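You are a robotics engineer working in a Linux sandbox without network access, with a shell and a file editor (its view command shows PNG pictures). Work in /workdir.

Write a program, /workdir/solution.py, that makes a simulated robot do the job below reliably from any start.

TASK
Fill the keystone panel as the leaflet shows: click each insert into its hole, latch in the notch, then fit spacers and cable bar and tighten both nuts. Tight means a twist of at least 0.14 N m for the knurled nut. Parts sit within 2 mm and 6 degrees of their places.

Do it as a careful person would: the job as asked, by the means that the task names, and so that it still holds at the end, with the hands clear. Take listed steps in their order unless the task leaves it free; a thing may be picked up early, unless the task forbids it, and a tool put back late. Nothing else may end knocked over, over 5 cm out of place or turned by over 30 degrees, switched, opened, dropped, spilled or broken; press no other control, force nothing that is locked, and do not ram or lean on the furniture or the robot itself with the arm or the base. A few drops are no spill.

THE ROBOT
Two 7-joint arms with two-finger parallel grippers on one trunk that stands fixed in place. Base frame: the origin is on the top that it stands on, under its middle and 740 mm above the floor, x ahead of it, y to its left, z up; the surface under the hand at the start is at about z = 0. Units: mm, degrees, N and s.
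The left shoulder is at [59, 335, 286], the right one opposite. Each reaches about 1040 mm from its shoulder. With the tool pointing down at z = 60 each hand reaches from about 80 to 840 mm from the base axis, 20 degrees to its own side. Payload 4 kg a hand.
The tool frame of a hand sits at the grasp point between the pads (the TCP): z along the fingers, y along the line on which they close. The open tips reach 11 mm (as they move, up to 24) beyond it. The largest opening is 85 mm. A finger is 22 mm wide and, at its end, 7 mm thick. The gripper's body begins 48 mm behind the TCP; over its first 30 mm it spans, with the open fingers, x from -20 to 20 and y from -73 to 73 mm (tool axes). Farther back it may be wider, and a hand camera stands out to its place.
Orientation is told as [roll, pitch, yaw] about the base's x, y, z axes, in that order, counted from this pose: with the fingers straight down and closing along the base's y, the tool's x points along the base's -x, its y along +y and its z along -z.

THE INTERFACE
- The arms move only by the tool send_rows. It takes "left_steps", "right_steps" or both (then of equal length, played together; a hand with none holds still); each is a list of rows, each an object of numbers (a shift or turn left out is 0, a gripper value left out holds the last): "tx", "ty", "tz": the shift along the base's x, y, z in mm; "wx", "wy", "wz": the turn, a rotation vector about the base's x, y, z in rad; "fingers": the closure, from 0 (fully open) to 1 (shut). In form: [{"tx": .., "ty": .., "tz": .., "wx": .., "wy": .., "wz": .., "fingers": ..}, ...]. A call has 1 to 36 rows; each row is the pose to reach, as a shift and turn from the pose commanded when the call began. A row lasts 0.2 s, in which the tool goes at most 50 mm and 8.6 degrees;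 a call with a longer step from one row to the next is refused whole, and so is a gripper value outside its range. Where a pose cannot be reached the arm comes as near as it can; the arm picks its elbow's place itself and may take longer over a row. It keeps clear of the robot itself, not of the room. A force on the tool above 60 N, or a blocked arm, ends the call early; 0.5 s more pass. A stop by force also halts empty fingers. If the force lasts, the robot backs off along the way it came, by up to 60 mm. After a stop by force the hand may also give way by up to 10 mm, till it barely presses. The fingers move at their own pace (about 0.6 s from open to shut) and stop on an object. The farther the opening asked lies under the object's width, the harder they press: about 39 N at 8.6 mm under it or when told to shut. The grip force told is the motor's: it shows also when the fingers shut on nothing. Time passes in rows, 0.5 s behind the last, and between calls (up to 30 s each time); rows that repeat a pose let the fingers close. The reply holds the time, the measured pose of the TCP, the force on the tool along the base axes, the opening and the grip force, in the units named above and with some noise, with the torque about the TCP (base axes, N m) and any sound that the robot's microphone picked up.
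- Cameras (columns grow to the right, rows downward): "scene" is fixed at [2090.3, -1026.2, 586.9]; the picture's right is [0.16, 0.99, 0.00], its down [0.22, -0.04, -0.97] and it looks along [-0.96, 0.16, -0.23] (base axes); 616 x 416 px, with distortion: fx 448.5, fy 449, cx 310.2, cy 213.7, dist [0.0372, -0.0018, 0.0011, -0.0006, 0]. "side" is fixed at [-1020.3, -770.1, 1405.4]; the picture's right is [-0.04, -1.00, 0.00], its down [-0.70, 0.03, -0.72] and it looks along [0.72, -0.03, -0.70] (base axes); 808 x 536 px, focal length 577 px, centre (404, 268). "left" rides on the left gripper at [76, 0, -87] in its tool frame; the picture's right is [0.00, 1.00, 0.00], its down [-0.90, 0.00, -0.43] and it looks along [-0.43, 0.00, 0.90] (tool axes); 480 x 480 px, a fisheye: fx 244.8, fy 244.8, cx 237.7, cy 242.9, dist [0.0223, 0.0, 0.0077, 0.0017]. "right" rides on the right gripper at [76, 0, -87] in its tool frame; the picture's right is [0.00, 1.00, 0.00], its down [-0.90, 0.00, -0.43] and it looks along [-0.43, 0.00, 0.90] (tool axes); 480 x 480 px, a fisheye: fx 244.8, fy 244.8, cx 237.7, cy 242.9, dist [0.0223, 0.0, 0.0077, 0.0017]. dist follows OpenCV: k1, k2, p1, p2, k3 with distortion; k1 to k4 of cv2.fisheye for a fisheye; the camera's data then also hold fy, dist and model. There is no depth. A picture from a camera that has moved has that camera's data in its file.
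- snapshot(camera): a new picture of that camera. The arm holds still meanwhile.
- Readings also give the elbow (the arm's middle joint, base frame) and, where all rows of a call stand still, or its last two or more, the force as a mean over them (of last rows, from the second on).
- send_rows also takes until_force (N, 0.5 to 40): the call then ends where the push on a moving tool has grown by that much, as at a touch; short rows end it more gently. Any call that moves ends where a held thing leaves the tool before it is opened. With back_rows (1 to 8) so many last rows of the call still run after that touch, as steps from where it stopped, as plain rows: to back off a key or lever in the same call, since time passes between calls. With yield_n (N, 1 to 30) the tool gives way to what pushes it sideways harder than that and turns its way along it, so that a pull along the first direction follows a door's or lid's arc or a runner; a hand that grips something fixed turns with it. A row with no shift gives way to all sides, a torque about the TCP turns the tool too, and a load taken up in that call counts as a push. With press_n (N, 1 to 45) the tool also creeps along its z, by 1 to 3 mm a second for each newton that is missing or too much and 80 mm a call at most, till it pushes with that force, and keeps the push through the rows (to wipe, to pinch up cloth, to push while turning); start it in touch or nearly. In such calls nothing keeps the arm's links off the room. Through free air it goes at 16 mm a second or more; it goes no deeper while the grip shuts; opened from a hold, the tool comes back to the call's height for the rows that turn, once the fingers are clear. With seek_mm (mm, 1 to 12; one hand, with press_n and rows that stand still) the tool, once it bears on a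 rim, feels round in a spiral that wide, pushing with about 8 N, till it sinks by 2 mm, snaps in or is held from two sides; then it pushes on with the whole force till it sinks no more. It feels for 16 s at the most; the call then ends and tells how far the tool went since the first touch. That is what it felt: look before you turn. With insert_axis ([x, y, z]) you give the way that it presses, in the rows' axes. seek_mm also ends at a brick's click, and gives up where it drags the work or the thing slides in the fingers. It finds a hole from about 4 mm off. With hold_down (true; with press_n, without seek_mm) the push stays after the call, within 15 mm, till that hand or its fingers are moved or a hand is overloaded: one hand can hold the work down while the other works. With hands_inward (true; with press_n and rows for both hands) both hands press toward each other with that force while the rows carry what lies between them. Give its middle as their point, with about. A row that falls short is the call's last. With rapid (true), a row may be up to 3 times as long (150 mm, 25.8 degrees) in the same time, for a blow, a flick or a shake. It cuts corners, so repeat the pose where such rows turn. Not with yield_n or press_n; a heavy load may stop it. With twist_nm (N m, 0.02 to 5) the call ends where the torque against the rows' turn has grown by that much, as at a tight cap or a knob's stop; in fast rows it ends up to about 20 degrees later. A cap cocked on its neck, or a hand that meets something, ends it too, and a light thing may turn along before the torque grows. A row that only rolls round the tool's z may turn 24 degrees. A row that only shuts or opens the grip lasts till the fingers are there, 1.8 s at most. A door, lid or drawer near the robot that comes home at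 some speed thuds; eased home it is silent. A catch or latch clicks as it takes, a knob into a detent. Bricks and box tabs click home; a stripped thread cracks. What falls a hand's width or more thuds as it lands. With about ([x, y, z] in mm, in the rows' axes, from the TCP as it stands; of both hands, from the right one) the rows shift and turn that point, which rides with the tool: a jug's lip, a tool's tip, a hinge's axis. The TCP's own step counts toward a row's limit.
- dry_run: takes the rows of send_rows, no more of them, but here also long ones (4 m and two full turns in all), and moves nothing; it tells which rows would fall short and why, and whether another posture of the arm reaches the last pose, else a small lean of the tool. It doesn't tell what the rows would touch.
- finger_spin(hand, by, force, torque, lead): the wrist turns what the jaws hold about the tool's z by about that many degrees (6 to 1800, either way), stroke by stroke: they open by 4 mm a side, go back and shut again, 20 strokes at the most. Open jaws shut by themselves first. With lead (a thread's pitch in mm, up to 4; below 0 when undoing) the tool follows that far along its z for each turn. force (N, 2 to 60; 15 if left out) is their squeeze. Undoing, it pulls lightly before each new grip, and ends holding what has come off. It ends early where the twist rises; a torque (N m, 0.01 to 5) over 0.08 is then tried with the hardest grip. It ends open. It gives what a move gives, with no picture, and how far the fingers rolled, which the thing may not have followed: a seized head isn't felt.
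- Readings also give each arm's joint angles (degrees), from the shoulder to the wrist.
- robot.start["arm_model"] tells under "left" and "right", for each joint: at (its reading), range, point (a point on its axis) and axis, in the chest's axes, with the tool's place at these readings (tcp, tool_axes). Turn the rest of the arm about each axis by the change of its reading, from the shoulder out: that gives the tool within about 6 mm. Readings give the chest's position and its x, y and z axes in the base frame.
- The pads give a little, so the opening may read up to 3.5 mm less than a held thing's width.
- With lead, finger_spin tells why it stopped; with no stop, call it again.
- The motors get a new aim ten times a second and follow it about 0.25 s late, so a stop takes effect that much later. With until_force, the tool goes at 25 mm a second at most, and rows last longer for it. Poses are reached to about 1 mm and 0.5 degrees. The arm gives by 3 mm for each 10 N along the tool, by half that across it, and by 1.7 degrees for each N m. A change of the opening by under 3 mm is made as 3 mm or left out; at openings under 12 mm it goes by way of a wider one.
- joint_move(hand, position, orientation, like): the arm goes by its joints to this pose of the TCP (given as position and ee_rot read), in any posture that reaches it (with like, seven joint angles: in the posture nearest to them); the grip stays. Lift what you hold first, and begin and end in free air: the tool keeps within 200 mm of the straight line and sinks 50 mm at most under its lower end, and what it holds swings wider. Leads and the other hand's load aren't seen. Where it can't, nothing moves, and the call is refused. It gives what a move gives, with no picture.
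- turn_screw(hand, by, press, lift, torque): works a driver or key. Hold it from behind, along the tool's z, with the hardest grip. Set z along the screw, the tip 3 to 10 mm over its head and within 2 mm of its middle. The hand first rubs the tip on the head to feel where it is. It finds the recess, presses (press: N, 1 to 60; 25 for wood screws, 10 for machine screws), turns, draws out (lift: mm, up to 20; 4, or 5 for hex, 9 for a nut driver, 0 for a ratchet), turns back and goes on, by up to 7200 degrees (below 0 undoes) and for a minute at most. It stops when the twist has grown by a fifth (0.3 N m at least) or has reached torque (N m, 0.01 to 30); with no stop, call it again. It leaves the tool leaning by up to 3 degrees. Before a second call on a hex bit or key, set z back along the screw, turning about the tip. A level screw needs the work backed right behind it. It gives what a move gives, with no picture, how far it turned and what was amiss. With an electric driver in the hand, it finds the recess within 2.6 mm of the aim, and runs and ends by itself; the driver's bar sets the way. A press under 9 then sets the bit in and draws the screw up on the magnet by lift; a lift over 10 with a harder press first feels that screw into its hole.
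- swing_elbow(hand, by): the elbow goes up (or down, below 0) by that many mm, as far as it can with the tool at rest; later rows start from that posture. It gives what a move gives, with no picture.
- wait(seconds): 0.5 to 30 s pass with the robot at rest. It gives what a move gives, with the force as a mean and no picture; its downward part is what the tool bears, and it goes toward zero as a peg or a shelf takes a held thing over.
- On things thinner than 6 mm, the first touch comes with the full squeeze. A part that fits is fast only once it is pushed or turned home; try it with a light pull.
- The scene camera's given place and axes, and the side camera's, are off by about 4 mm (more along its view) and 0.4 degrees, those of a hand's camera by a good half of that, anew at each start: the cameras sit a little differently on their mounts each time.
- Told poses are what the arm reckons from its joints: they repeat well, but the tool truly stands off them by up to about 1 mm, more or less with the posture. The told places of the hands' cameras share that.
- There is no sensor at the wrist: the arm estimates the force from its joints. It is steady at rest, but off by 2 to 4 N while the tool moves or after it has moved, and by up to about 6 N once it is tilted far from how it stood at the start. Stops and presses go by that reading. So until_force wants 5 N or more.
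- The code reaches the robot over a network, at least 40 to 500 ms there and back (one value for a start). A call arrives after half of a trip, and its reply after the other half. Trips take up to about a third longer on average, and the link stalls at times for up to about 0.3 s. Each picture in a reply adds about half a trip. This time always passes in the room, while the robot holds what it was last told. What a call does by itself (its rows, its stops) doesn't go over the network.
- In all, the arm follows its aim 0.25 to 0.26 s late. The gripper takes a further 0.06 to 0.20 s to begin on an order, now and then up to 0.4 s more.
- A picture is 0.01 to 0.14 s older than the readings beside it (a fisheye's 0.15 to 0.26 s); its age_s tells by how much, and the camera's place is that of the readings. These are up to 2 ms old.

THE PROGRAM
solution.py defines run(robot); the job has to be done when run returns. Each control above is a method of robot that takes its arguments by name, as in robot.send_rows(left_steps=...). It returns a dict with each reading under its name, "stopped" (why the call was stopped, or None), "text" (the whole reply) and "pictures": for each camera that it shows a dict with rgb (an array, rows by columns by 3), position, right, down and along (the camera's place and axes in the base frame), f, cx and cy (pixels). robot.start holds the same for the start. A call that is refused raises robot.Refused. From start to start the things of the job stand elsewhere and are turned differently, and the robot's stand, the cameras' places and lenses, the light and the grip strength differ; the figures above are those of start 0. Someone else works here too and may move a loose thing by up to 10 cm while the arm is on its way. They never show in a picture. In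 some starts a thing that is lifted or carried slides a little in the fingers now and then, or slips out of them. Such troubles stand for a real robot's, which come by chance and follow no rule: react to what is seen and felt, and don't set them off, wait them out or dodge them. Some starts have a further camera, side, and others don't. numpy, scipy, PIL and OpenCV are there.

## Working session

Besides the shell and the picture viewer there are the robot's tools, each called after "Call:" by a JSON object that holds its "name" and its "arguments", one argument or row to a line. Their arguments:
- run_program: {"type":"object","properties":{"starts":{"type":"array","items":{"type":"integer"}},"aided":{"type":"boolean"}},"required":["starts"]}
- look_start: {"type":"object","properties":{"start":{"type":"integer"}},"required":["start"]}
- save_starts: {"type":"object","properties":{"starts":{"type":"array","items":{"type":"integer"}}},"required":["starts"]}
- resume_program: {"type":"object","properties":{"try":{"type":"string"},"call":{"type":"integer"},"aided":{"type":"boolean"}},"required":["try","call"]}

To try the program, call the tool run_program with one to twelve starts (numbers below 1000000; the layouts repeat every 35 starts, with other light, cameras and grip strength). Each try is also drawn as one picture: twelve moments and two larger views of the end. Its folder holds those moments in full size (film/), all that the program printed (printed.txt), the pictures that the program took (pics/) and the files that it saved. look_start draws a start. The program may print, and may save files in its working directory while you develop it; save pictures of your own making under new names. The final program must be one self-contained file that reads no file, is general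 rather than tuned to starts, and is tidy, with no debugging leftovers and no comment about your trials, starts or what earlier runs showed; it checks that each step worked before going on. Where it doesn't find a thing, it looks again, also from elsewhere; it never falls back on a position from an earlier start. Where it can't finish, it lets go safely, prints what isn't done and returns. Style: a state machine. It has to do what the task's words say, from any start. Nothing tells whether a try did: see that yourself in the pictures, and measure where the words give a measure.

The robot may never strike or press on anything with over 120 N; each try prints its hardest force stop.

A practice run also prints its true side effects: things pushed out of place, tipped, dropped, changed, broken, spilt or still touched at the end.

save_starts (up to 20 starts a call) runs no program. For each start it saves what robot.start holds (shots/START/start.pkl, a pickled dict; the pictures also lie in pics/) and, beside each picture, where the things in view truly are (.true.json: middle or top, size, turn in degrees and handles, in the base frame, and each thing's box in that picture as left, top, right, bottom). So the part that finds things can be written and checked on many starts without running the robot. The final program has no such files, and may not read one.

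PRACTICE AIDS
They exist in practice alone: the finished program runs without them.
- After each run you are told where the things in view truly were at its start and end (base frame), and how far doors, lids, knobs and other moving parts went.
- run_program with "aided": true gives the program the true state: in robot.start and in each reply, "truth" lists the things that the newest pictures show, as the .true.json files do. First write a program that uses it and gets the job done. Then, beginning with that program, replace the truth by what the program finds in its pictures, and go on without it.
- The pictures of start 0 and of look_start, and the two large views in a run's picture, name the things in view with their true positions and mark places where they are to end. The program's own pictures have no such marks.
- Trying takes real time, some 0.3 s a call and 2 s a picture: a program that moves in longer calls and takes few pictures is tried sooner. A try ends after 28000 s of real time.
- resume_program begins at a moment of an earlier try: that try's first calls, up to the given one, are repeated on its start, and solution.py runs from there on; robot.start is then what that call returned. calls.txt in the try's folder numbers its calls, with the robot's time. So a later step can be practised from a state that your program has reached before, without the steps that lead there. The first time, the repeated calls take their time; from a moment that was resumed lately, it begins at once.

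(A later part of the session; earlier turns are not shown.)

Call:
{"name": "run_program", "arguments": {
  "starts": [188,190,192,193,194,195,198,201,202,204,206,207]
}}

```text
start 188: the program ran to its end; ended at 1632 s after 851 calls; force stops 0; side effects: none; picture: runs/041_start188/film.png
truly, at the start (base frame, mm): bar spacer middle [548.0, -9.0, 34.0], turned 67.0 degrees; bar spacer middle [796.0, -88.0, 20.0], turned 126.0 degrees; cable bar middle [470.0, 36.0, 26.0], turned 0.0 degrees; panel jack middle [745.0, 21.0, 23.0], turned -6.0 degrees; panel jack middle [198.0, -158.0, 10.0], turned -67.0 degrees; panel jack middle [330.0, -26.0, 31.0], turned 12.0 degrees; coax coupler middle [498.0, -26.0, 31.0], turned -5.0 degrees; panel jack middle [253.0, -79.0, 23.0], turned -10.0 degrees; panel jack middle [418.0, -198.0, 9.0], turned -149.0 degrees; panel jack middle [289.0, 33.0, 23.0], turned 42.0 degrees; blanking insert middle [397.0, -52.0, 23.0], turned 145.0 degrees; knurled nut middle [633.0, 10.0, 22.0], turned 14.0 degrees; knurled nut middle [552.0, -174.0, 8.0], turned 131.0 degrees; keystone panel leaflet middle [463.0, 191.0, 133.0], turned -5.0 degrees; panel work board middle [470.0, -38.0, 14.0], turned 0.0 degrees; keystone panel middle [470.0, -100.0, 41.0], turned 0.0 degrees
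truly, at the end (base frame, mm): bar spacer middle [357.0, -99.0, 36.0], turned 68.0 degrees; bar spacer middle [582.0, -100.0, 36.0], turned 126.0 degrees; cable bar middle [471.0, -100.0, 59.0], turned -1.0 degrees; panel jack middle [386.0, -100.0, 32.0], turned 0.0 degrees; panel jack middle [410.0, -100.0, 32.0], turned 0.0 degrees; panel jack middle [434.0, -100.0, 32.0], turned 0.0 degrees; coax coupler middle [458.0, -100.0, 32.0], turned -1.0 degrees; panel jack middle [482.0, -100.0, 33.0], turned 0.0 degrees; panel jack middle [506.0, -100.0, 32.0], turned 0.0 degrees; panel jack middle [530.0, -101.0, 32.0], turned 0.0 degrees; blanking insert middle [554.0, -101.0, 26.0], turned 0.0 degrees; knurled nut middle [582.0, -101.0, 69.0], turned -5.0 degrees; knurled nut middle [358.0, -100.0, 69.0], turned 122.0 degrees; panel work board middle [470.0, -38.0, 14.0], turned 0.0 degrees; keystone panel middle [470.0, -100.0, 41.0], turned 0.0 degrees; keystone panel leaflet middle [463.0, 191.0, 133.0], turned -5.0 degrees
PICK: the blanking insert has moved
The panel is filled and both nuts are tight.
calls 851 pics 168 t 1631.5 cpu 77

start 190: the program ran to its end; ended at 1743 s after 977 calls; force stops 0; side effects: none; picture: runs/041_start190/film.png
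truly, at the start (base frame, mm): bar spacer middle [745.0, -195.0, 20.0], turned 143.0 degrees; bar spacer middle [650.0, -120.0, 34.0], turned -43.0 degrees; cable bar middle [470.0, 36.0, 26.0], turned 0.0 degrees; panel jack middle [674.0, -45.0, 23.0], turned 54.0 degrees; panel jack middle [381.0, -34.0, 23.0], turned -60.0 degrees; panel jack middle [330.0, -26.0, 31.0], turned 12.0 degrees; coax coupler middle [498.0, -26.0, 31.0], turned -5.0 degrees; panel jack middle [556.0, -174.0, 9.0], turned 67.0 degrees; panel jack middle [285.0, 15.0, 23.0], turned 20.0 degrees; panel jack middle [605.0, -208.0, 9.0], turned 89.0 degrees; blanking insert middle [259.0, -165.0, 9.0], turned -133.0 degrees; knurled nut middle [671.0, 38.0, 22.0], turned -15.0 degrees; knurled nut middle [732.0, 43.0, 22.0], turned -72.0 degrees; keystone panel leaflet middle [478.0, 180.0, 133.0], turned -1.0 degrees; panel work board middle [470.0, -38.0, 14.0], turned 0.0 degrees; keystone panel middle [470.0, -100.0, 41.0], turned 0.0 degrees
truly, at the end (base frame, mm): bar spacer middle [582.0, -101.0, 36.0], turned 158.0 degrees; bar spacer middle [358.0, -100.0, 36.0], turned -28.0 degrees; cable bar middle [471.0, -100.0, 59.0], turned 0.0 degrees; panel jack middle [386.0, -100.0, 32.0], turned -1.0 degrees; panel jack middle [410.0, -100.0, 33.0], turned -1.0 degrees; panel jack middle [434.0, -100.0, 32.0], turned 0.0 degrees; coax coupler middle [458.0, -100.0, 32.0], turned 0.0 degrees; panel jack middle [482.0, -100.0, 32.0], turned 0.0 degrees; panel jack middle [506.0, -100.0, 32.0], turned 0.0 degrees; panel jack middle [530.0, -100.0, 32.0], turned 0.0 degrees; blanking insert middle [554.0, -101.0, 26.0], turned 0.0 degrees; knurled nut middle [358.0, -99.0, 69.0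], turned -67.0 degrees; knurled nut middle [582.0, -100.0, 69.0], turned -96.0 degrees; panel work board middle [470.0, -38.0, 14.0], turned 0.0 degrees; keystone panel middle [470.0, -100.0, 41.0], turned 0.0 degrees; keystone panel leaflet middle [478.0, 180.0, 133.0], turned -1.0 degrees
PICK: the purple jack has moved
PICK: the purple jack has moved
The panel is filled and both nuts are tight.
calls 977 pics 199 t 1742.5 cpu 73

start 192: the program crashed; ended at 4319 s after 2600 calls; force stops 0; side effects: none; picture: runs/041_start192/film.png
truly, at the start (base frame, mm): bar spacer middle [329.0, -152.0, 20.0], turned 15.0 degrees; bar spacer middle [631.0, -174.0, 20.0], turned 154.0 degrees; cable bar middle [470.0, 36.0, 26.0], turned 0.0 degrees; panel jack middle [712.0, -203.0, 9.0], turned -2.0 degrees; panel jack middle [298.0, -190.0, 9.0], turned 135.0 degrees; panel jack middle [330.0, -26.0, 31.0], turned 12.0 degrees; coax coupler middle [498.0, -26.0, 31.0], turned -5.0 degrees; panel jack middle [145.0, -46.0, 9.0], turned -95.0 degrees; panel jack middle [638.0, -76.0, 23.0], turned -165.0 degrees; panel jack middle [726.0, -7.0, 23.0], turned -113.0 degrees; blanking insert middle [294.0, 12.0, 23.0], turned 173.0 degrees; knurled nut middle [807.0, -12.0, 8.0], turned 175.0 degrees; knurled nut middle [669.0, -31.0, 22.0], turned -115.0 degrees; keystone panel leaflet middle [462.0, 186.0, 133.0], turned 3.0 degrees; panel work board middle [470.0, -38.0, 14.0], turned 0.0 degrees; keystone panel middle [470.0, -100.0, 41.0], turned 0.0 degrees
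truly, at the end (base frame, mm): bar spacer middle [329.0, -152.0, 20.0], turned 15.0 degrees; bar spacer middle [659.0, -175.0, 7.0], turned 91.0 degrees; cable bar middle [422.0, 79.0, 3.0], turned 3.0 degrees; panel jack middle [617.0, 43.0, 41.0], turned 174.0 degrees; panel jack middle [595.0, 46.0, 44.0], turned 175.0 degrees; panel jack middle [570.0, 47.0, 42.0], turned 174.0 degrees; coax coupler middle [545.0, 50.0, 41.0], turned 174.0 degrees; panel jack middle [484.0, -97.0, 31.0], turned -1.0 degrees; panel jack middle [510.0, -98.0, 31.0], turned 0.0 degrees; panel jack middle [532.0, -98.0, 31.0], turned 0.0 degrees; blanking insert middle [555.0, -100.0, 25.0], turned 0.0 degrees; knurled nut middle [807.0, -12.0, 8.0], turned 175.0 degrees; knurled nut middle [670.0, -30.0, 22.0], turned -115.0 degrees; panel work board middle [471.0, -38.0, 14.0], turned 0.0 degrees; keystone panel middle [534.0, 50.0, 50.0], turned 175.0 degrees; packing tool board middle [800.0, -50.0, -178.0], turned 0.0 degrees
ts hole
LOCATE: the right arm fell short of its aim
LOCATE: the coax coupler is not where it was last seen
ALIGN: something is in the way of the orange jack
ALIGN: something is in the way of the orange jack
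ALIGN: something is in the way of the orange jack
ALIGN: something is in the way of the red jack
CHECK: the red jack is not in its seat
PICK: the fingers met something at the red jack
CLICK: the purple jack does not go in
CLICK: the purple jack does not go in
CLICK: the purple jack does not go in
CLICK: the purple jack does not go in
CLICK: the purple jack does not go in
CHECK: the purple jack is not in its seat
LOCATE: the right arm fell short of its aim
LOCATE: the red jack is not where it was last seen
LOCATE: the right arm fell short of its aim
There is no way to take the red jack for now.
LOCATE: the coax coupler is not where it was last seen
LOCATE: the coax coupler is not where it was last seen
The orange jack may not be quite home.
The orange jack may not be quite home.
The orange jack may not be quite home.
The red jack may not be quite home.
The red jack may not be quite home.
The red jack may not be quite home.
LOCATE: the right arm fell short of its aim
The purple jack may not be quite home.
The purple jack may not be quite home.
The purple jack may not be quite home.
Traceback (most recent call last):
  File "solution.py", line 2234, in run
    job.run()
    ~~~~~~~^^
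  File "solution.py", line 1677, in run
    state = getattr(self, state.name.lower())()
  File "solution.py", line 2079, in press
    self.snaps(GENTLE_PUSHES if self.part.clicked else GENTLE_PUSHES + FIRM_PUSHES)
    ~~~~~~~~~~^^^^^^^^^^^^^^^^^^^^^^^^^^^^^^^^^^^^^^^^^^^^^^^^^^^^^^^^^^^^^^^^^^^^^
  File "solution.py", line 2051, in snaps
    self.arm.send([{}] * 4, press_n=force, insert_axis=[0, 0, -1])
    ~~~~~~~~~~~~~^^^^^^^^^^^^^^^^^^^^^^^^^^^^^^^^^^^^^^^^^^^^^^^^^
  File "solution.py", line 1185, in send
    return self.note(self.robot.send_rows(**{f"{self.side}_steps": rows}, **options))
                     ~~~~~~~~~~~~~~~~~~~~^^^^^^^^^^^^^^^^^^^^^^^^^^^^^^^^^^^^^^^^^^^
  File "solution.py", line 2204, in g
    if self.calls > 2600: raise SystemError('too many calls')
                          ^^^^^^^^^^^^^^^^^^^^^^^^^^^^^^^^^^^
SystemError: too many calls

start 193: the program ran to its end; ended at 1580 s after 887 calls; force stops 0; side effects: none; picture: runs/041_start193/film.png
truly, at the start (base frame, mm): bar spacer middle [639.0, -161.0, 20.0], turned 159.0 degrees; bar spacer middle [669.0, -158.0, 6.0], turned -2.0 degrees; cable bar middle [470.0, 36.0, 26.0], turned 0.0 degrees; panel jack middle [784.0, -50.0, 9.0], turned -16.0 degrees; panel jack middle [150.0, -64.0, 9.0], turned -2.0 degrees; panel jack middle [330.0, -26.0, 31.0], turned 12.0 degrees; coax coupler middle [498.0, -26.0, 31.0], turned -5.0 degrees; panel jack middle [577.0, -45.0, 23.0], turned 11.0 degrees; panel jack middle [410.0, -160.0, 9.0], turned 3.0 degrees; panel jack middle [287.0, 6.0, 23.0], turned 147.0 degrees; blanking insert middle [161.0, -102.0, 9.0], turned 0.0 degrees; knurled nut middle [583.0, -188.0, 8.0], turned 74.0 degrees; knurled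 nut middle [645.0, -201.0, 8.0], turned 83.0 degrees; keystone panel leaflet middle [470.0, 170.0, 133.0], turned 0.0 degrees; keystone panel middle [470.0, -100.0, 41.0], turned 0.0 degrees; panel work board middle [470.0, -38.0, 14.0], turned 0.0 degrees
truly, at the end (base frame, mm): bar spacer middle [358.0, -99.0, 36.0], turned 173.0 degrees; bar spacer middle [583.0, -100.0, 36.0], turned 127.0 degrees; cable bar middle [471.0, -99.0, 59.0], turned 0.0 degrees; panel jack middle [386.0, -100.0, 33.0], turned 0.0 degrees; panel jack middle [410.0, -100.0, 33.0], turned 0.0 degrees; panel jack middle [434.0, -100.0, 32.0], turned 0.0 degrees; coax coupler middle [458.0, -100.0, 32.0], turned 0.0 degrees; panel jack middle [482.0, -100.0, 32.0], turned 0.0 degrees; panel jack middle [506.0, -100.0, 32.0], turned 0.0 degrees; panel jack middle [530.0, -100.0, 32.0], turned 0.0 degrees; blanking insert middle [554.0, -100.0, 26.0], turned 0.0 degrees; knurled nut middle [358.0, -99.0, 69.0], turned 84.0 degrees; knurled nut middle [582.0, -100.0, 69.0], turned 85.0 degrees; panel work board middle [470.0, -38.0, 14.0], turned 0.0 degrees; keystone panel middle [470.0, -100.0, 41.0], turned 0.0 degrees; keystone panel leaflet middle [470.0, 170.0, 133.0], turned 0.0 degrees
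truly, parts that move: brown shipping carton front bottom flap turns from 90 (shut) to 0 (open) degrees: 0 at the start, 0 to 0 on the way, 0 at the end; brown shipping carton left bottom flap turns from 90 (shut) to 0 (open) degrees: 0 at the start, 0 to 0 on the way, 0 at the end; brown shipping carton back bottom flap turns from 90 (shut) to 0 (open) degrees: 0 at the start, 0 to 0 on the way, 0 at the end
The panel is filled and both nuts are tight.
calls 887 pics 167 t 1580.0 cpu 64

start 194: the program ran to its end; ended at 1612 s after 862 calls; force stops 0; side effects: none; picture: runs/041_start194/film.png
truly, at the start (base frame, mm): bar spacer middle [462.0, 4.0, 34.0], turned -69.0 degrees; bar spacer middle [781.0, 37.0, 6.0], turned 90.0 degrees; cable bar middle [470.0, 36.0, 26.0], turned 0.0 degrees; panel jack middle [677.0, 8.0, 23.0], turned -121.0 degrees; panel jack middle [178.0, -181.0, 9.0], turned 135.0 degrees; panel jack middle [330.0, -26.0, 31.0], turned 12.0 degrees; coax coupler middle [498.0, -26.0, 31.0], turned -5.0 degrees; panel jack middle [278.0, -27.0, 23.0], turned -160.0 degrees; panel jack middle [294.0, -156.0, 17.0], turned -161.0 degrees; panel jack middle [273.0, -73.0, 23.0], turned 87.0 degrees; blanking insert middle [189.0, -67.0, 23.0], turned -127.0 degrees; knurled nut middle [739.0, -96.0, 22.0], turned 101.0 degrees; knurled nut middle [748.0, -197.0, 8.0], turned -47.0 degrees; keystone panel leaflet middle [441.0, 199.0, 133.0], turned 3.0 degrees; keystone panel middle [470.0, -100.0, 41.0], turned 0.0 degrees; panel work board middle [470.0, -38.0, 14.0], turned 0.0 degrees
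truly, at the end (base frame, mm): bar spacer middle [358.0, -100.0, 36.0], turned -51.0 degrees; bar spacer middle [582.0, -101.0, 36.0], turned -7.0 degrees; cable bar middle [470.0, -100.0, 59.0], turned 0.0 degrees; panel jack middle [386.0, -100.0, 32.0], turned 0.0 degrees; panel jack middle [410.0, -100.0, 32.0], turned -1.0 degrees; panel jack middle [434.0, -100.0, 32.0], turned 0.0 degrees; coax coupler middle [458.0, -100.0, 32.0], turned 0.0 degrees; panel jack middle [482.0, -100.0, 32.0], turned 0.0 degrees; panel jack middle [506.0, -101.0, 32.0], turned 0.0 degrees; panel jack middle [530.0, -101.0, 32.0], turned 0.0 degrees; blanking insert middle [554.0, -101.0, 26.0], turned 0.0 degrees; knurled nut middle [358.0, -100.0, 69.0], turned 158.0 degrees; knurled nut middle [582.0, -101.0, 69.0], turned -48.0 degrees; panel work board middle [470.0, -38.0, 14.0], turned 0.0 degrees; keystone panel middle [470.0, -100.0, 41.0], turned 0.0 degrees; keystone panel leaflet middle [441.0, 199.0, 133.0], turned 3.0 degrees
The panel is filled and both nuts are tight.
calls 862 pics 162 t 1611.6 cpu 59

start 195: the program ran to its end; ended at 3018 s after 2343 calls; force stops 0; side effects: none; picture: runs/041_start195/film.png
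truly, at the start (base frame, mm): bar spacer middle [600.0, -182.0, 20.0], turned 77.0 degrees; bar spacer middle [757.0, -98.0, 34.0], turned 56.0 degrees; cable bar middle [470.0, 36.0, 26.0], turned 0.0 degrees; panel jack middle [426.0, -209.0, 9.0], turned -144.0 degrees; panel jack middle [154.0, -28.0, 9.0], turned -130.0 degrees; panel jack middle [330.0, -26.0, 31.0], turned 12.0 degrees; coax coupler middle [498.0, -26.0, 31.0], turned -5.0 degrees; panel jack middle [129.0, -98.0, 9.0], turned 141.0 degrees; panel jack middle [315.0, -92.0, 23.0], turned -57.0 degrees; panel jack middle [703.0, 36.0, 23.0], turned -42.0 degrees; blanking insert middle [204.0, -62.0, 23.0], turned 40.0 degrees; knurled nut middle [815.0, -81.0, 8.0], turned -108.0 degrees; knurled nut middle [678.0, -150.0, 8.0], turned 142.0 degrees; keystone panel leaflet middle [471.0, 189.0, 133.0], turned 3.0 degrees; panel work board middle [470.0, -38.0, 14.0], turned 0.0 degrees; keystone panel middle [470.0, -100.0, 41.0], turned 0.0 degrees
truly, at the end (base frame, mm): bar spacer middle [620.0, -197.0, 7.0], turned 54.0 degrees; bar spacer middle [850.0, -145.0, 6.0], turned 81.0 degrees; cable bar middle [471.0, 36.0, 26.0], turned 0.0 degrees; panel jack middle [859.0, -4.0, 26.0], turned -85.0 degrees; panel jack middle [861.0, -26.0, 26.0], turned -82.0 degrees; panel jack middle [865.0, -49.0, 26.0], turned -81.0 degrees; coax coupler middle [868.0, -74.0, 26.0], turned -83.0 degrees; panel jack middle [484.0, -97.0, 31.0], turned 0.0 degrees; panel jack middle [509.0, -98.0, 31.0], turned 0.0 degrees; panel jack middle [533.0, -98.0, 31.0], turned 0.0 degrees; blanking insert middle [555.0, -100.0, 25.0], turned -1.0 degrees; knurled nut middle [890.0, -96.0, 10.0], turned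 88.0 degrees; knurled nut middle [678.0, -150.0, 8.0], turned 142.0 degrees; panel work board middle [471.0, -38.0, 14.0], turned 0.0 degrees; keystone panel leaflet middle [471.0, 189.0, 133.0], turned 3.0 degrees; keystone panel middle [873.0, -85.0, 34.0], turned -82.0 degrees
CLICK: the coax coupler sticks in the mouth of its hole
LOCATE: the coax coupler is not where it was last seen
LOCATE: the coax coupler is not where it was last seen
The orange jack may not be quite home.
The orange jack may not be quite home.
The orange jack may not be quite home.
The red jack may not be quite home.
The red jack may not be quite home.
The red jack may not be quite home.
PLAN: the right arm fell short of its aim
PICK: the purple jack has moved
LOCATE: the blanking insert is not where it was last seen
SET_DOWN: something is in the way of the purple jack
LOCATE: the blanking insert is not where it was last seen
SET_DOWN: something is in the way of the blanking insert
LOCATE: the blanking insert is not where it was last seen
LOCATE: the right arm fell short of its aim
LOCATE: the right arm fell short of its aim
LOCATE: the right arm fell short of its aim
PICK: the fingers met something at the purple jack
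SET_DOWN: something is in the way of the purple jack
SET_DOWN: something is in the way of the purple jack
SET_DOWN: something is in the way of the blanking insert
LOCATE: the blanking insert is not where it was last seen
LOCATE: the coax coupler is not where it was last seen
LOCATE: the right arm was stopped: stopped in row 4 (right hand): the held thing left the tool; the commanded pose is now the measured one
ALIGN: something is in the way of the coax coupler
LOCATE: the coax coupler is not where it was last seen
LOCATE: the purple jack is not where it was last seen
The purple jack may not be quite home.
The purple jack may not be quite home.
The purple jack may not be quite home.
LOCATE: the blanking insert is not where it was last seen
LOCATE: the blanking insert is not where it was last seen
LOCATE: the coax coupler is not where it was last seen
LOCATE: the coax coupler is not where it was last seen
LOCATE: the coax coupler is not where it was last seen
The blanking insert may not be quite home.
The blanking insert may not be quite home.
The blanking insert may not be quite home.
Not done: coax coupler, orange jack (not confirmed), red jack (not confirmed), purple jack (not confirmed), blanking insert (not confirmed), spacer, spacer, cable bar, nut, nut
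calls 2343 pics 545 t 3017.6 cpu 522

start 198: the program ran to its end; ended at 1343 s after 858 calls; force stops 0; side effects: none; picture: runs/041_start198/film.png
truly, at the start (base frame, mm): bar spacer middle [807.0, -70.0, 20.0], turned -143.0 degrees; bar spacer middle [812.0, -17.0, 20.0], turned -72.0 degrees; cable bar middle [470.0, 36.0, 26.0], turned 0.0 degrees; panel jack middle [564.0, -30.0, 23.0], turned -25.0 degrees; panel jack middle [238.0, 31.0, 23.0], turned 91.0 degrees; panel jack middle [330.0, -26.0, 31.0], turned 12.0 degrees; coax coupler middle [498.0, -26.0, 31.0], turned -5.0 degrees; panel jack middle [170.0, -77.0, 16.0], turned 180.0 degrees; panel jack middle [258.0, -52.0, 23.0], turned 163.0 degrees; panel jack middle [304.0, 14.0, 23.0], turned 117.0 degrees; blanking insert middle [206.0, -170.0, 9.0], turned 174.0 degrees; knurled nut middle [460.0, -157.0, 8.0], turned 154.0 degrees; knurled nut middle [646.0, -152.0, 8.0], turned 104.0 degrees; keystone panel leaflet middle [434.0, 197.0, 133.0], turned 5.0 degrees; panel work board middle [470.0, -38.0, 14.0], turned 0.0 degrees; keystone panel middle [470.0, -100.0, 41.0], turned 0.0 degrees
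truly, at the end (base frame, mm): bar spacer middle [358.0, -99.0, 36.0], turned 172.0 degrees; bar spacer middle [582.0, -101.0, 36.0], turned -30.0 degrees; cable bar middle [470.0, -100.0, 59.0], turned 0.0 degrees; panel jack middle [386.0, -100.0, 32.0], turned 0.0 degrees; panel jack middle [410.0, -100.0, 32.0], turned 0.0 degrees; panel jack middle [434.0, -100.0, 32.0], turned 0.0 degrees; coax coupler middle [458.0, -100.0, 32.0], turned 0.0 degrees; panel jack middle [482.0, -100.0, 32.0], turned -1.0 degrees; panel jack middle [506.0, -100.0, 32.0], turned 0.0 degrees; panel jack middle [530.0, -101.0, 32.0], turned 0.0 degrees; blanking insert middle [554.0, -101.0, 26.0], turned 0.0 degrees; knurled nut middle [358.0, -99.0, 69.0], turned 148.0 degrees; knurled nut middle [582.0, -101.0, 69.0], turned 84.0 degrees; panel work board middle [470.0, -38.0, 14.0], turned 0.0 degrees; keystone panel middle [470.0, -100.0, 41.0], turned 0.0 degrees; keystone panel leaflet middle [434.0, 197.0, 133.0], turned 5.0 degrees
The panel is filled and both nuts are tight.
calls 858 pics 163 t 1343.3 cpu 57

start 201: the program ran to its end; ended at 1429 s after 842 calls; force stops 0; side effects: none; picture: runs/041_start201/film.png
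truly, at the start (base frame, mm): bar spacer middle [752.0, 22.0, 34.0], turned -110.0 degrees; bar spacer middle [752.0, -199.0, 20.0], turned 75.0 degrees; cable bar middle [470.0, 36.0, 26.0], turned 0.0 degrees; panel jack middle [693.0, -175.0, 9.0], turned -73.0 degrees; panel jack middle [149.0, -161.0, 9.0], turned 115.0 degrees; panel jack middle [330.0, -26.0, 31.0], turned 12.0 degrees; coax coupler middle [498.0, -26.0, 31.0], turned -5.0 degrees; panel jack middle [382.0, -2.0, 23.0], turned 61.0 degrees; panel jack middle [656.0, 0.0, 23.0], turned 66.0 degrees; panel jack middle [260.0, -153.0, 15.0], turned -91.0 degrees; blanking insert middle [259.0, -195.0, 9.0], turned -67.0 degrees; knurled nut middle [657.0, -96.0, 22.0], turned 135.0 degrees; knurled nut middle [801.0, -42.0, 8.0], turned -122.0 degrees; keystone panel leaflet middle [475.0, 177.0, 133.0], turned 2.0 degrees; keystone panel middle [470.0, -100.0, 41.0], turned 0.0 degrees; panel work board middle [470.0, -38.0, 14.0], turned 0.0 degrees
truly, at the end (base frame, mm): bar spacer middle [581.0, -100.0, 36.0], turned -112.0 degrees; bar spacer middle [358.0, -100.0, 36.0], turned 102.0 degrees; cable bar middle [469.0, -100.0, 59.0], turned 0.0 degrees; panel jack middle [386.0, -100.0, 32.0], turned 0.0 degrees; panel jack middle [410.0, -100.0, 32.0], turned -1.0 degrees; panel jack middle [434.0, -100.0, 32.0], turned -1.0 degrees; coax coupler middle [458.0, -100.0, 32.0], turned 0.0 degrees; panel jack middle [482.0, -100.0, 32.0], turned -1.0 degrees; panel jack middle [506.0, -101.0, 32.0], turned -1.0 degrees; panel jack middle [530.0, -101.0, 32.0], turned 0.0 degrees; blanking insert middle [554.0, -101.0, 26.0], turned 0.0 degrees; knurled nut middle [358.0, -99.0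, 69.0], turned 129.0 degrees; knurled nut middle [582.0, -101.0, 69.0], turned -96.0 degrees; keystone panel middle [470.0, -100.0, 41.0], turned 0.0 degrees; panel work board middle [470.0, -38.0, 14.0], turned 0.0 degrees; keystone panel leaflet middle [475.0, 177.0, 133.0], turned 2.0 degrees
The panel is filled and both nuts are tight.
calls 842 pics 160 t 1428.9 cpu 58

start 202: the program ran to its end; ended at 1417 s after 907 calls; force stops 0; side effects: none; picture: runs/041_start202/film.png
truly, at the start (base frame, mm): bar spacer middle [624.0, 34.0, 34.0], turned 167.0 degrees; bar spacer middle [695.0, -198.0, 20.0], turned -76.0 degrees; cable bar middle [470.0, 36.0, 26.0], turned 0.0 degrees; panel jack middle [463.0, -153.0, 9.0], turned 0.0 degrees; panel jack middle [521.0, -159.0, 9.0], turned 109.0 degrees; panel jack middle [330.0, -26.0, 31.0], turned 12.0 degrees; coax coupler middle [498.0, -26.0, 31.0], turned -5.0 degrees; panel jack middle [223.0, -65.0, 23.0], turned -30.0 degrees; panel jack middle [655.0, -55.0, 23.0], turned 15.0 degrees; panel jack middle [206.0, 20.0, 23.0], turned 99.0 degrees; blanking insert middle [318.0, -131.0, 23.0], turned 4.0 degrees; knurled nut middle [744.0, -23.0, 22.0], turned -153.0 degrees; knurled nut middle [746.0, -104.0, 22.0], turned -77.0 degrees; keystone panel leaflet middle [467.0, 188.0, 133.0], turned -3.0 degrees; keystone panel middle [470.0, -100.0, 41.0], turned 0.0 degrees; panel work board middle [470.0, -38.0, 14.0], turned 0.0 degrees
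truly, at the end (base frame, mm): bar spacer middle [358.0, -100.0, 36.0], turned 169.0 degrees; bar spacer middle [582.0, -101.0, 36.0], turned -66.0 degrees; cable bar middle [470.0, -100.0, 59.0], turned 0.0 degrees; panel jack middle [386.0, -100.0, 32.0], turned 0.0 degrees; panel jack middle [410.0, -100.0, 33.0], turned 0.0 degrees; panel jack middle [434.0, -100.0, 32.0], turned 0.0 degrees; coax coupler middle [458.0, -100.0, 32.0], turned 0.0 degrees; panel jack middle [482.0, -100.0, 33.0], turned 0.0 degrees; panel jack middle [506.0, -100.0, 32.0], turned 0.0 degrees; panel jack middle [530.0, -100.0, 32.0], turned 1.0 degrees; blanking insert middle [554.0, -100.0, 26.0], turned 0.0 degrees; knurled nut middle [358.0, -99.0, 69.0], turned -135.0 degrees; knurled nut middle [582.0, -100.0, 69.0], turned -95.0 degrees; keystone panel middle [470.0, -100.0, 41.0], turned 0.0 degrees; panel work board middle [470.0, -38.0, 14.0], turned 0.0 degrees; keystone panel leaflet middle [467.0, 188.0, 133.0], turned -3.0 degrees
The panel is filled and both nuts are tight.
calls 907 pics 170 t 1416.9 cpu 61

start 204: the program ran to its end; ended at 1916 s after 1039 calls; force stops 0; side effects: none; picture: runs/041_start204/film.png
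truly, at the start (base frame, mm): bar spacer middle [378.0, -175.0, 6.0], turned 159.0 degrees; bar spacer middle [494.0, -147.0, 20.0], turned 59.0 degrees; cable bar middle [470.0, 36.0, 26.0], turned 0.0 degrees; panel jack middle [685.0, -184.0, 9.0], turned 32.0 degrees; panel jack middle [218.0, -206.0, 9.0], turned 16.0 degrees; panel jack middle [330.0, -26.0, 31.0], turned 12.0 degrees; coax coupler middle [498.0, -26.0, 31.0], turned -5.0 degrees; panel jack middle [282.0, 47.0, 23.0], turned -4.0 degrees; panel jack middle [272.0, -102.0, 23.0], turned -146.0 degrees; panel jack middle [222.0, -54.0, 23.0], turned -121.0 degrees; blanking insert middle [239.0, -159.0, 9.0], turned -143.0 degrees; knurled nut middle [673.0, 13.0, 22.0], turned -138.0 degrees; knurled nut middle [636.0, -203.0, 8.0], turned 69.0 degrees; keystone panel leaflet middle [469.0, 187.0, 133.0], turned -5.0 degrees; panel work board middle [470.0, -38.0, 14.0], turned 0.0 degrees; keystone panel middle [470.0, -100.0, 41.0], turned 0.0 degrees
truly, at the end (base frame, mm): bar spacer middle [357.0, -101.0, 36.0], turned -98.0 degrees; bar spacer middle [582.0, -100.0, 36.0], turned 59.0 degrees; cable bar middle [470.0, -100.0, 59.0], turned 0.0 degrees; panel jack middle [386.0, -100.0, 32.0], turned 0.0 degrees; panel jack middle [410.0, -100.0, 32.0], turned 0.0 degrees; panel jack middle [434.0, -100.0, 32.0], turned 0.0 degrees; coax coupler middle [458.0, -100.0, 32.0], turned 0.0 degrees; panel jack middle [482.0, -100.0, 32.0], turned 0.0 degrees; panel jack middle [506.0, -100.0, 32.0], turned 0.0 degrees; panel jack middle [530.0, -101.0, 32.0], turned 0.0 degrees; blanking insert middle [554.0, -101.0, 26.0], turned 0.0 degrees; knurled nut middle [582.0, -100.0,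 69.0], turned -157.0 degrees; knurled nut middle [358.0, -100.0, 69.0], turned 72.0 degrees; panel work board middle [470.0, -38.0, 14.0], turned 0.0 degrees; keystone panel middle [470.0, -100.0, 41.0], turned 0.0 degrees; keystone panel leaflet middle [469.0, 187.0, 133.0], turned -5.0 degrees
truly, parts that move: brown shipping carton front bottom flap turns from 90 (shut) to 0 (open) degrees: 0 at the start, 0 to 0 on the way, 0 at the end
SET_DOWN: the right arm was stopped: stopped in row 22 (right hand): the held thing left the tool; the commanded pose is now the measured one
CLICK: the blanking insert sticks in the mouth of its hole
The panel is filled and both nuts are tight.
calls 1039 pics 194 t 1916.2 cpu 91

start 206: the program ran to its end; ended at 1615 s after 864 calls; force stops 0; side effects: none; picture: runs/041_start206/film.png
truly, at the start (base frame, mm): bar spacer middle [610.0, -45.0, 34.0], turned 69.0 degrees; bar spacer middle [740.0, -145.0, 20.0], turned 121.0 degrees; cable bar middle [470.0, 36.0, 26.0], turned 0.0 degrees; panel jack middle [705.0, -119.0, 23.0], turned -63.0 degrees; panel jack middle [201.0, -168.0, 9.0], turned -103.0 degrees; panel jack middle [330.0, -26.0, 31.0], turned 12.0 degrees; coax coupler middle [498.0, -26.0, 31.0], turned -5.0 degrees; panel jack middle [281.0, -54.0, 23.0], turned 11.0 degrees; panel jack middle [711.0, 2.0, 23.0], turned -161.0 degrees; panel jack middle [292.0, -168.0, 9.0], turned -136.0 degrees; blanking insert middle [155.0, -36.0, 10.0], turned 158.0 degrees; knurled nut middle [654.0, 23.0, 22.0], turned 176.0 degrees; knurled nut middle [556.0, -45.0, 22.0], turned -96.0 degrees; keystone panel leaflet middle [459.0, 184.0, 133.0], turned -3.0 degrees; panel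 work board middle [470.0, -38.0, 14.0], turned 0.0 degrees; keystone panel middle [470.0, -100.0, 41.0], turned 0.0 degrees
truly, at the end (base frame, mm): bar spacer middle [358.0, -99.0, 36.0], turned 83.0 degrees; bar spacer middle [582.0, -100.0, 36.0], turned 137.0 degrees; cable bar middle [470.0, -100.0, 59.0], turned 0.0 degrees; panel jack middle [386.0, -100.0, 32.0], turned 0.0 degrees; panel jack middle [410.0, -100.0, 32.0], turned 0.0 degrees; panel jack middle [434.0, -100.0, 32.0], turned 0.0 degrees; coax coupler middle [458.0, -100.0, 32.0], turned 0.0 degrees; panel jack middle [482.0, -100.0, 32.0], turned 0.0 degrees; panel jack middle [506.0, -101.0, 32.0], turned 0.0 degrees; panel jack middle [530.0, -101.0, 32.0], turned 0.0 degrees; blanking insert middle [554.0, -101.0, 26.0], turned 0.0 degrees; knurled nut middle [582.0, -101.0, 69.0], turned 149.0 degrees; knurled nut middle [358.0, -99.0, 69.0], turned -117.0 degrees; panel work board middle [470.0, -38.0, 14.0], turned 0.0 degrees; keystone panel middle [470.0, -100.0, 41.0], turned 0.0 degrees; keystone panel leaflet middle [459.0, 184.0, 133.0], turned -3.0 degrees
truly, parts that move: brown shipping carton back bottom flap turns from 90 (shut) to 0 (open) degrees: 0 at the start, 0 to 0 on the way, 0 at the end; brown shipping carton right bottom flap turns from 90 (shut) to 0 (open) degrees: -0 at the start, -0 to -0 on the way, -0 at the end; brown shipping carton left bottom flap turns from 90 (shut) to 0 (open) degrees: 0 at the start, 0 to 0 on the way, 0 at the end; brown shipping carton front bottom flap turns from 90 (shut) to 0 (open) degrees: 0 at the start, 0 to 0 on the way, 0 at the end
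The panel is filled and both nuts are tight.
calls 864 pics 162 t 1614.4 cpu 60

start 207: the program ran to its end; ended at 1906 s after 915 calls; force stops 0; side effects: none; picture: runs/041_start207/film.png
truly, at the start (base frame, mm): bar spacer middle [644.0, -194.0, 20.0], turned 16.0 degrees; bar spacer middle [780.0, -23.0, 20.0], turned -132.0 degrees; cable bar middle [470.0, 36.0, 26.0], turned 0.0 degrees; panel jack middle [716.0, 26.0, 23.0], turned 127.0 degrees; panel jack middle [303.0, -87.0, 23.0], turned -2.0 degrees; panel jack middle [330.0, -26.0, 31.0], turned 12.0 degrees; coax coupler middle [498.0, -26.0, 31.0], turned -5.0 degrees; panel jack middle [159.0, -22.0, 9.0], turned 32.0 degrees; panel jack middle [806.0, -93.0, 9.0], turned 98.0 degrees; panel jack middle [538.0, -167.0, 10.0], turned -75.0 degrees; blanking insert middle [275.0, -196.0, 9.0], turned -130.0 degrees; knurled nut middle [679.0, -73.0, 22.0], turned 83.0 degrees; knurled nut middle [496.0, -152.0, 8.0], turned 87.0 degrees; keystone panel leaflet middle [453.0, 187.0, 133.0], turned -1.0 degrees; panel work board middle [470.0, -38.0, 14.0], turned 0.0 degrees; keystone panel middle [470.0, -100.0, 41.0], turned 0.0 degrees
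truly, at the end (base frame, mm): bar spacer middle [358.0, -99.0, 36.0], turned 46.0 degrees; bar spacer middle [581.0, -101.0, 36.0], turned -130.0 degrees; cable bar middle [470.0, -100.0, 59.0], turned -1.0 degrees; panel jack middle [386.0, -100.0, 32.0], turned 0.0 degrees; panel jack middle [410.0, -100.0, 32.0], turned -1.0 degrees; panel jack middle [434.0, -100.0, 32.0], turned 0.0 degrees; coax coupler middle [458.0, -100.0, 32.0], turned -1.0 degrees; panel jack middle [482.0, -100.0, 32.0], turned -1.0 degrees; panel jack middle [506.0, -100.0, 32.0], turned 0.0 degrees; panel jack middle [530.0, -101.0, 32.0], turned -1.0 degrees; blanking insert middle [554.0, -101.0, 26.0], turned 0.0 degrees; knurled nut middle [582.0, -101.0, 69.0], turned 61.0 degrees; knurled nut middle [358.0, -99.0, 69.0], turned 80.0 degrees; panel work board middle [470.0, -38.0, 14.0], turned 0.0 degrees; keystone panel middle [470.0, -100.0, 41.0], turned 0.0 degrees; keystone panel leaflet middle [453.0, 187.0, 133.0], turned -1.0 degrees
CLICK: the coax coupler sticks in the mouth of its hole
The panel is filled and both nuts are tight.
calls 915 pics 172 t 1905.9 cpu 63
```

```bash
cd /workdir; for s in 192 195 204 207; do echo == $s; n=$(grep -n "sticks" runs/041_start$s/log.txt | head -1 | cut -d: -f1); sed -n "$((n-16)),$((n+14))p" runs/041_start$s/log.txt | grep -v "claim\|found\|elbow" | cut -c1-190; done
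```

```text
== 192
LOCATE coax coupler call 262 pic 54 t 390.6 cpu 29 right J[ 49  33  15 111  -8  49  16]
    sighting [28.1 74.  31.5] tilt 1 yaw -5 e 0.56 f 1.19 lead 145
PLAN coax coupler call 271 pic 57 t 402.2 cpu 30 right J[ 45  40   6 100  31  43  71]
    move right out 0 pick [498. -26.  51. 175.   0.] place [ 458. -100.   51.  180.    0.] w 20 o 32 c 0.3
PICK coax coupler call 276 pic 57 t 411.8 cpu 30 right J[ 50  44  26  86 -22  54 -22]
    last look [ 0.04  0.11 -0.03] 1.13 0.56
    grip 19.9 20 [-0.04 -0.7   0.33]
    in hand d [-0.38 -0.11  0.  ] rot [ 0.01 -0.2   0.01] e [ 0.44 74.8 ]
ALIGN coax coupler call 283 pic 59 t 420.7 cpu 30 right J[ 49  44  25  86 -21  54 -22]
    in hand d [-0.2   0.01  0.23] rot [ 0.01 -0.09 -0.01] e [ 0.5 74.8]
    panel [0.68 0.14 0.  ] 0.13 [  0.62 244.  ]
    aimed [-0.25  0.15  1.46 -0.16  0.1 ]
CLICK coax coupler call 290 pic 60 t 429.2 cpu 30 right J[ 46  40  23 103 -22  41 -11]
    entered 2.1 7.1 [0.15 0.05]
    pushed 6.8 19.5 
    pushed 6.6 12.1 
!! CLICK: the coax coupler sticks in the mouth of its hole
RECOVER coax coupler call 293 pic 60 t 434.8 cpu 30 right J[ 45  40  23 103 -22  41 -10]
SET_DOWN coax coupler call 297 pic 60 t 440.0 cpu 30 right J[ 46  37  24 102 -20  45 -12]
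    set down 1.0 2.7
LOCATE coax coupler call 303 pic 60 t 449.7 cpu 30 right J[ 50  43  26  86 -22  56 -22]
    sighting [32.2 67.2 23.7] tilt 87 yaw -81 e 0.19 f 0.77 lead 25
    sighting [31.8 66.8 22.6] tilt 82 yaw -77 e 0.18 f 0.63 lead 51
!! LOCATE: the right arm fell short of its aim
RECOVER coax coupler call 317 pic 64 t 475.2 cpu 37 right J[43 49 10 80  3 66 34]
SURVEY coax coupler call 319 pic 64 t 478.1 cpu 37 right J[43 47 11 79  2 69 35]
    bar [ 20. 201.  25.] 0.0 0.35 0.26
    bar [ 20. 200.  24.] 35.0 0.39 0.29
== 195
LOCATE coax coupler call 268 pic 54 t 336.0 cpu 26 right J[ 52  34  20 111 -12  49  20]
    sighting [28.4 73.8 30.9] tilt 0 yaw -5 e 0.58 f 1.22 lead 164
PLAN coax coupler call 277 pic 57 t 345.3 cpu 27 right J[ 58  45  38 101 -49  53 -54]
    move right out 0 pick [498. -26.  50. 175.   0.] place [457. -99.  51. 180.   0.] w 20 o 32 c 0.3
PICK coax coupler call 280 pic 57 t 350.2 cpu 27 right J[ 53  46  33  86 -28  57 -18]
    last look [-0.02  0.61 -0.1 ] 0.79 0.23
    grip 20.1 20 [-0.31  0.99  0.08]
    in hand d [-0.91 -0.15 -0.  ] rot [ 0.   -0.25 -0.  ] e [ 0.46 75.4 ]
ALIGN coax coupler call 287 pic 59 t 357.8 cpu 28 right J[ 53  46  32  86 -27  56 -19]
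    in hand d [-0.22  0.05  0.16] rot [-0.01 -0.38  0.02] e [ 0.53 75.4 ]
    panel [0.92 0.22 0.01] -0.1 [  0.64 243.  ]
    aimed [-0.35  0.33  1.92  0.03 -0.05]
CLICK coax coupler call 294 pic 60 t 364.7 cpu 28 right J[ 50  41  30 103 -28  43  -5]
    entered 3.0 5.3 [-0.25 -0.17]
    pushed 6.0 17.9 
    pushed 5.9 26.3 
!! CLICK: the coax coupler sticks in the mouth of its hole
RECOVER coax coupler call 297 pic 60 t 369.7 cpu 28 right J[ 48  41  29 104 -29  42  -4]
SET_DOWN coax coupler call 300 pic 60 t 373.4 cpu 28 right J[ 51  38  31 102 -26  46  -7]
    set down 0.7 2.7
LOCATE coax coupler call 306 pic 60 t 381.9 cpu 28 right J[ 54  45  33  86 -27  57 -19]
    sighting [32.3 70.7 31.2] tilt 68 yaw -97 e 0.18 f 0.72 lead 27
    sighting [32.8 68.9 30.7] tilt 80 yaw -81 e 0.16 f 0.63 lead 54
    sighting [32.5 68.7 30.5] tilt 77 yaw -84 e 0.16 f 0.69 lead 9
!! LOCATE: the coax coupler is not where it was last seen
RECOVER coax coupler call 323 pic 65 t 407.8 cpu 38 right J[ 41  48  22  85 -17  63  15]
SURVEY coax coupler call 325 pic 65 t 414.6 cpu 38 right J[ 42  46  24  84 -17  67  15]
    bar [  0. 137.  24.] 1.0 0.53 1.09
== 204
    sighting [200.2  55.9  25.4] tilt 0 yaw -91 e 0.66 f 1.23 lead 220
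PLAN blanking insert call 709 pic 135 t 1108.2 cpu 76 right J[ 34  62  27  51 -24  72  47]
    move right out 0 pick [670. -44.  51.  89.   0.] place [ 554. -100.   51.  180.    0.] w 20 o 32 c 1.7
PICK blanking insert call 715 pic 135 t 1121.2 cpu 76 right J[  33   64   26   45  -24   76 -106]
    last look [0.05 0.03 0.02] 1.24 0.64
    grip 20.1 20 [0.62 0.32 0.06]
    in hand d [-0.13 -0.04  0.01] rot [ 0.   -0.26 -0.01] e [ 0.65 28.2 ]
ALIGN blanking insert call 722 pic 137 t 1129.4 cpu 76 right J[  33   64   26   45  -24   76 -106]
    in hand d [-0.32 -0.01  0.28] rot [-0.    0.88  0.  ] e [ 0.56 29.2 ]
    panel [ 0.29  0.36 -0.  ] -0.0 [ 0.61 72.  ]
    aimed [-0.51  0.19  2.33 -0.11 -0.06]
CLICK blanking insert call 731 pic 138 t 1143.1 cpu 77 right J[ 28  46   5  84  -4  50 -22]
    entered 2.4 6.9 [ 0.29 -0.01]
    pushed 6.6 19.2 
    pushed 6.6 27.9 
!! CLICK: the blanking insert sticks in the mouth of its hole
RECOVER blanking insert call 734 pic 138 t 1148.9 cpu 77 right J[ 28  47   5  84  -4  49 -22]
SET_DOWN blanking insert call 740 pic 138 t 1156.1 cpu 77 right J[ 28  44   5  83  -4  53 -21]
    set down 0.4 2.4
LOCATE blanking insert call 748 pic 138 t 1170.0 cpu 77 right J[  33   63   25   45  -23   76 -107]
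    sighting [200.1  55.3  25.3] tilt 1 yaw -91 e 0.69 f 1.30 lead 231
PLAN blanking insert call 759 pic 141 t 1183.5 cpu 77 right J[ 29  60   8  51  -8  69 -21]
    move right out 0 pick [670. -44.  50.  89.   0.] place [ 554. -100.   51.  180.    0.] w 20 o 32 c 1.7
PICK blanking insert call 762 pic 141 t 1190.5 cpu 77 right J[  33   63   26   45  -24   75 -106]
    last look [0.07 0.09 0.03] 1.29 0.65
    grip 20.1 20 [-0.22 -0.51  0.2 ]
    in hand d [ 0.03 -0.06  0.01] rot [ 0.   -0.06 -0.  ] e [ 0.67 29.2 ]
ALIGN blanking insert call 769 pic 143 t 1198.6 cpu 78 right J[  33   63   25   46  -24   75 -106]
    in hand d [-0.29  0.02  0.49] rot [-0.    0.87  0.  ] e [ 0.54 29.2 ]
    panel [0.29 0.13 0.  ] 0.04 [ 0.58 72.  ]
== 207
LOCATE coax coupler call 379 pic 74 t 663.9 cpu 38 right J[ 37  33  -2 110   4  49   4]
    sighting [28.2 73.6 31.3] tilt 0 yaw -6 e 0.55 f 1.20 lead 165
PLAN coax coupler call 388 pic 77 t 677.8 cpu 40 right J[ 44  41  16 100 -33  45 -68]
    move right out 0 pick [498. -26.  51. 174.   0.] place [ 457. -100.   51.  180.    0.] w 20 o 32 c 0.3
PICK coax coupler call 391 pic 77 t 684.4 cpu 40 right J[ 41  43  11  86  -9  52 -33]
    last look [-0.04  0.11  0.13] 1.11 0.53
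    grip 20.0 20 [0.42 0.15 0.75]
    in hand d [ 0.22 -0.05  0.01] rot [ 0.01 -0.23  0.06] e [ 0.47 77.8 ]
ALIGN coax coupler call 398 pic 79 t 695.2 cpu 40 right J[ 41  43  10  86  -9  52 -33]
    in hand d [-0.24  0.08  0.44] rot [-0.01 -0.2   0.03] e [ 0.5 77.8]
    panel [-0.01  0.22  0.01] -0.03 [  0.6 228. ]
    aimed [ 0.3   0.25  2.73 -0.04 -0.24]
CLICK coax coupler call 405 pic 80 t 705.0 cpu 40 right J[ 36  38   8 102  -8  40 -23]
    entered 2.3 1.1 [0.1  0.05]
    pushed 6.8 19.4 
    pushed 6.7 27.7 
!! CLICK: the coax coupler sticks in the mouth of its hole
RECOVER coax coupler call 408 pic 80 t 711.6 cpu 40 right J[ 35  38   8 104  -8  38 -23]
SET_DOWN coax coupler call 413 pic 80 t 718.6 cpu 40 right J[ 36  35   8 102  -7  43 -24]
    set down 1.3 3.5
LOCATE coax coupler call 419 pic 80 t 729.6 cpu 40 right J[ 41  42  10  85  -8  53 -34]
    sighting [28.4 73.9 31.4] tilt 0 yaw -7 e 0.53 f 1.17 lead 155
PLAN coax coupler call 428 pic 83 t 742.0 cpu 41 right J[ 36  42 -10  96  38  56  50]
    move right out 0 pick [498. -26.  51. 173.   0.] place [ 457. -100.   51.  180.    0.] w 20 o 32 c 0.3
PICK coax coupler call 433 pic 83 t 752.9 cpu 41 right J[ 40  43  10  86  -8  52 -36]
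    last look [ 0.02  0.08 -0.01] 1.15 0.6
    grip 20.0 20 [-0.04  0.23  0.26]
    in hand d [-0.07 -0.04  0.  ] rot [ 0.03 -0.15 -0.03] e [ 0.48 77.8 ]
ALIGN coax coupler call 440 pic 85 t 763.4 cpu 41 right J[ 40  43   9  85  -8  53 -35]
    in hand d [-0.19  0.02  0.54] rot [-0.01  0.26  0.02] e [ 0.49 77.8 ]
    panel [0.22 0.2  0.01] -0.08 [  0.6 223. ]
```

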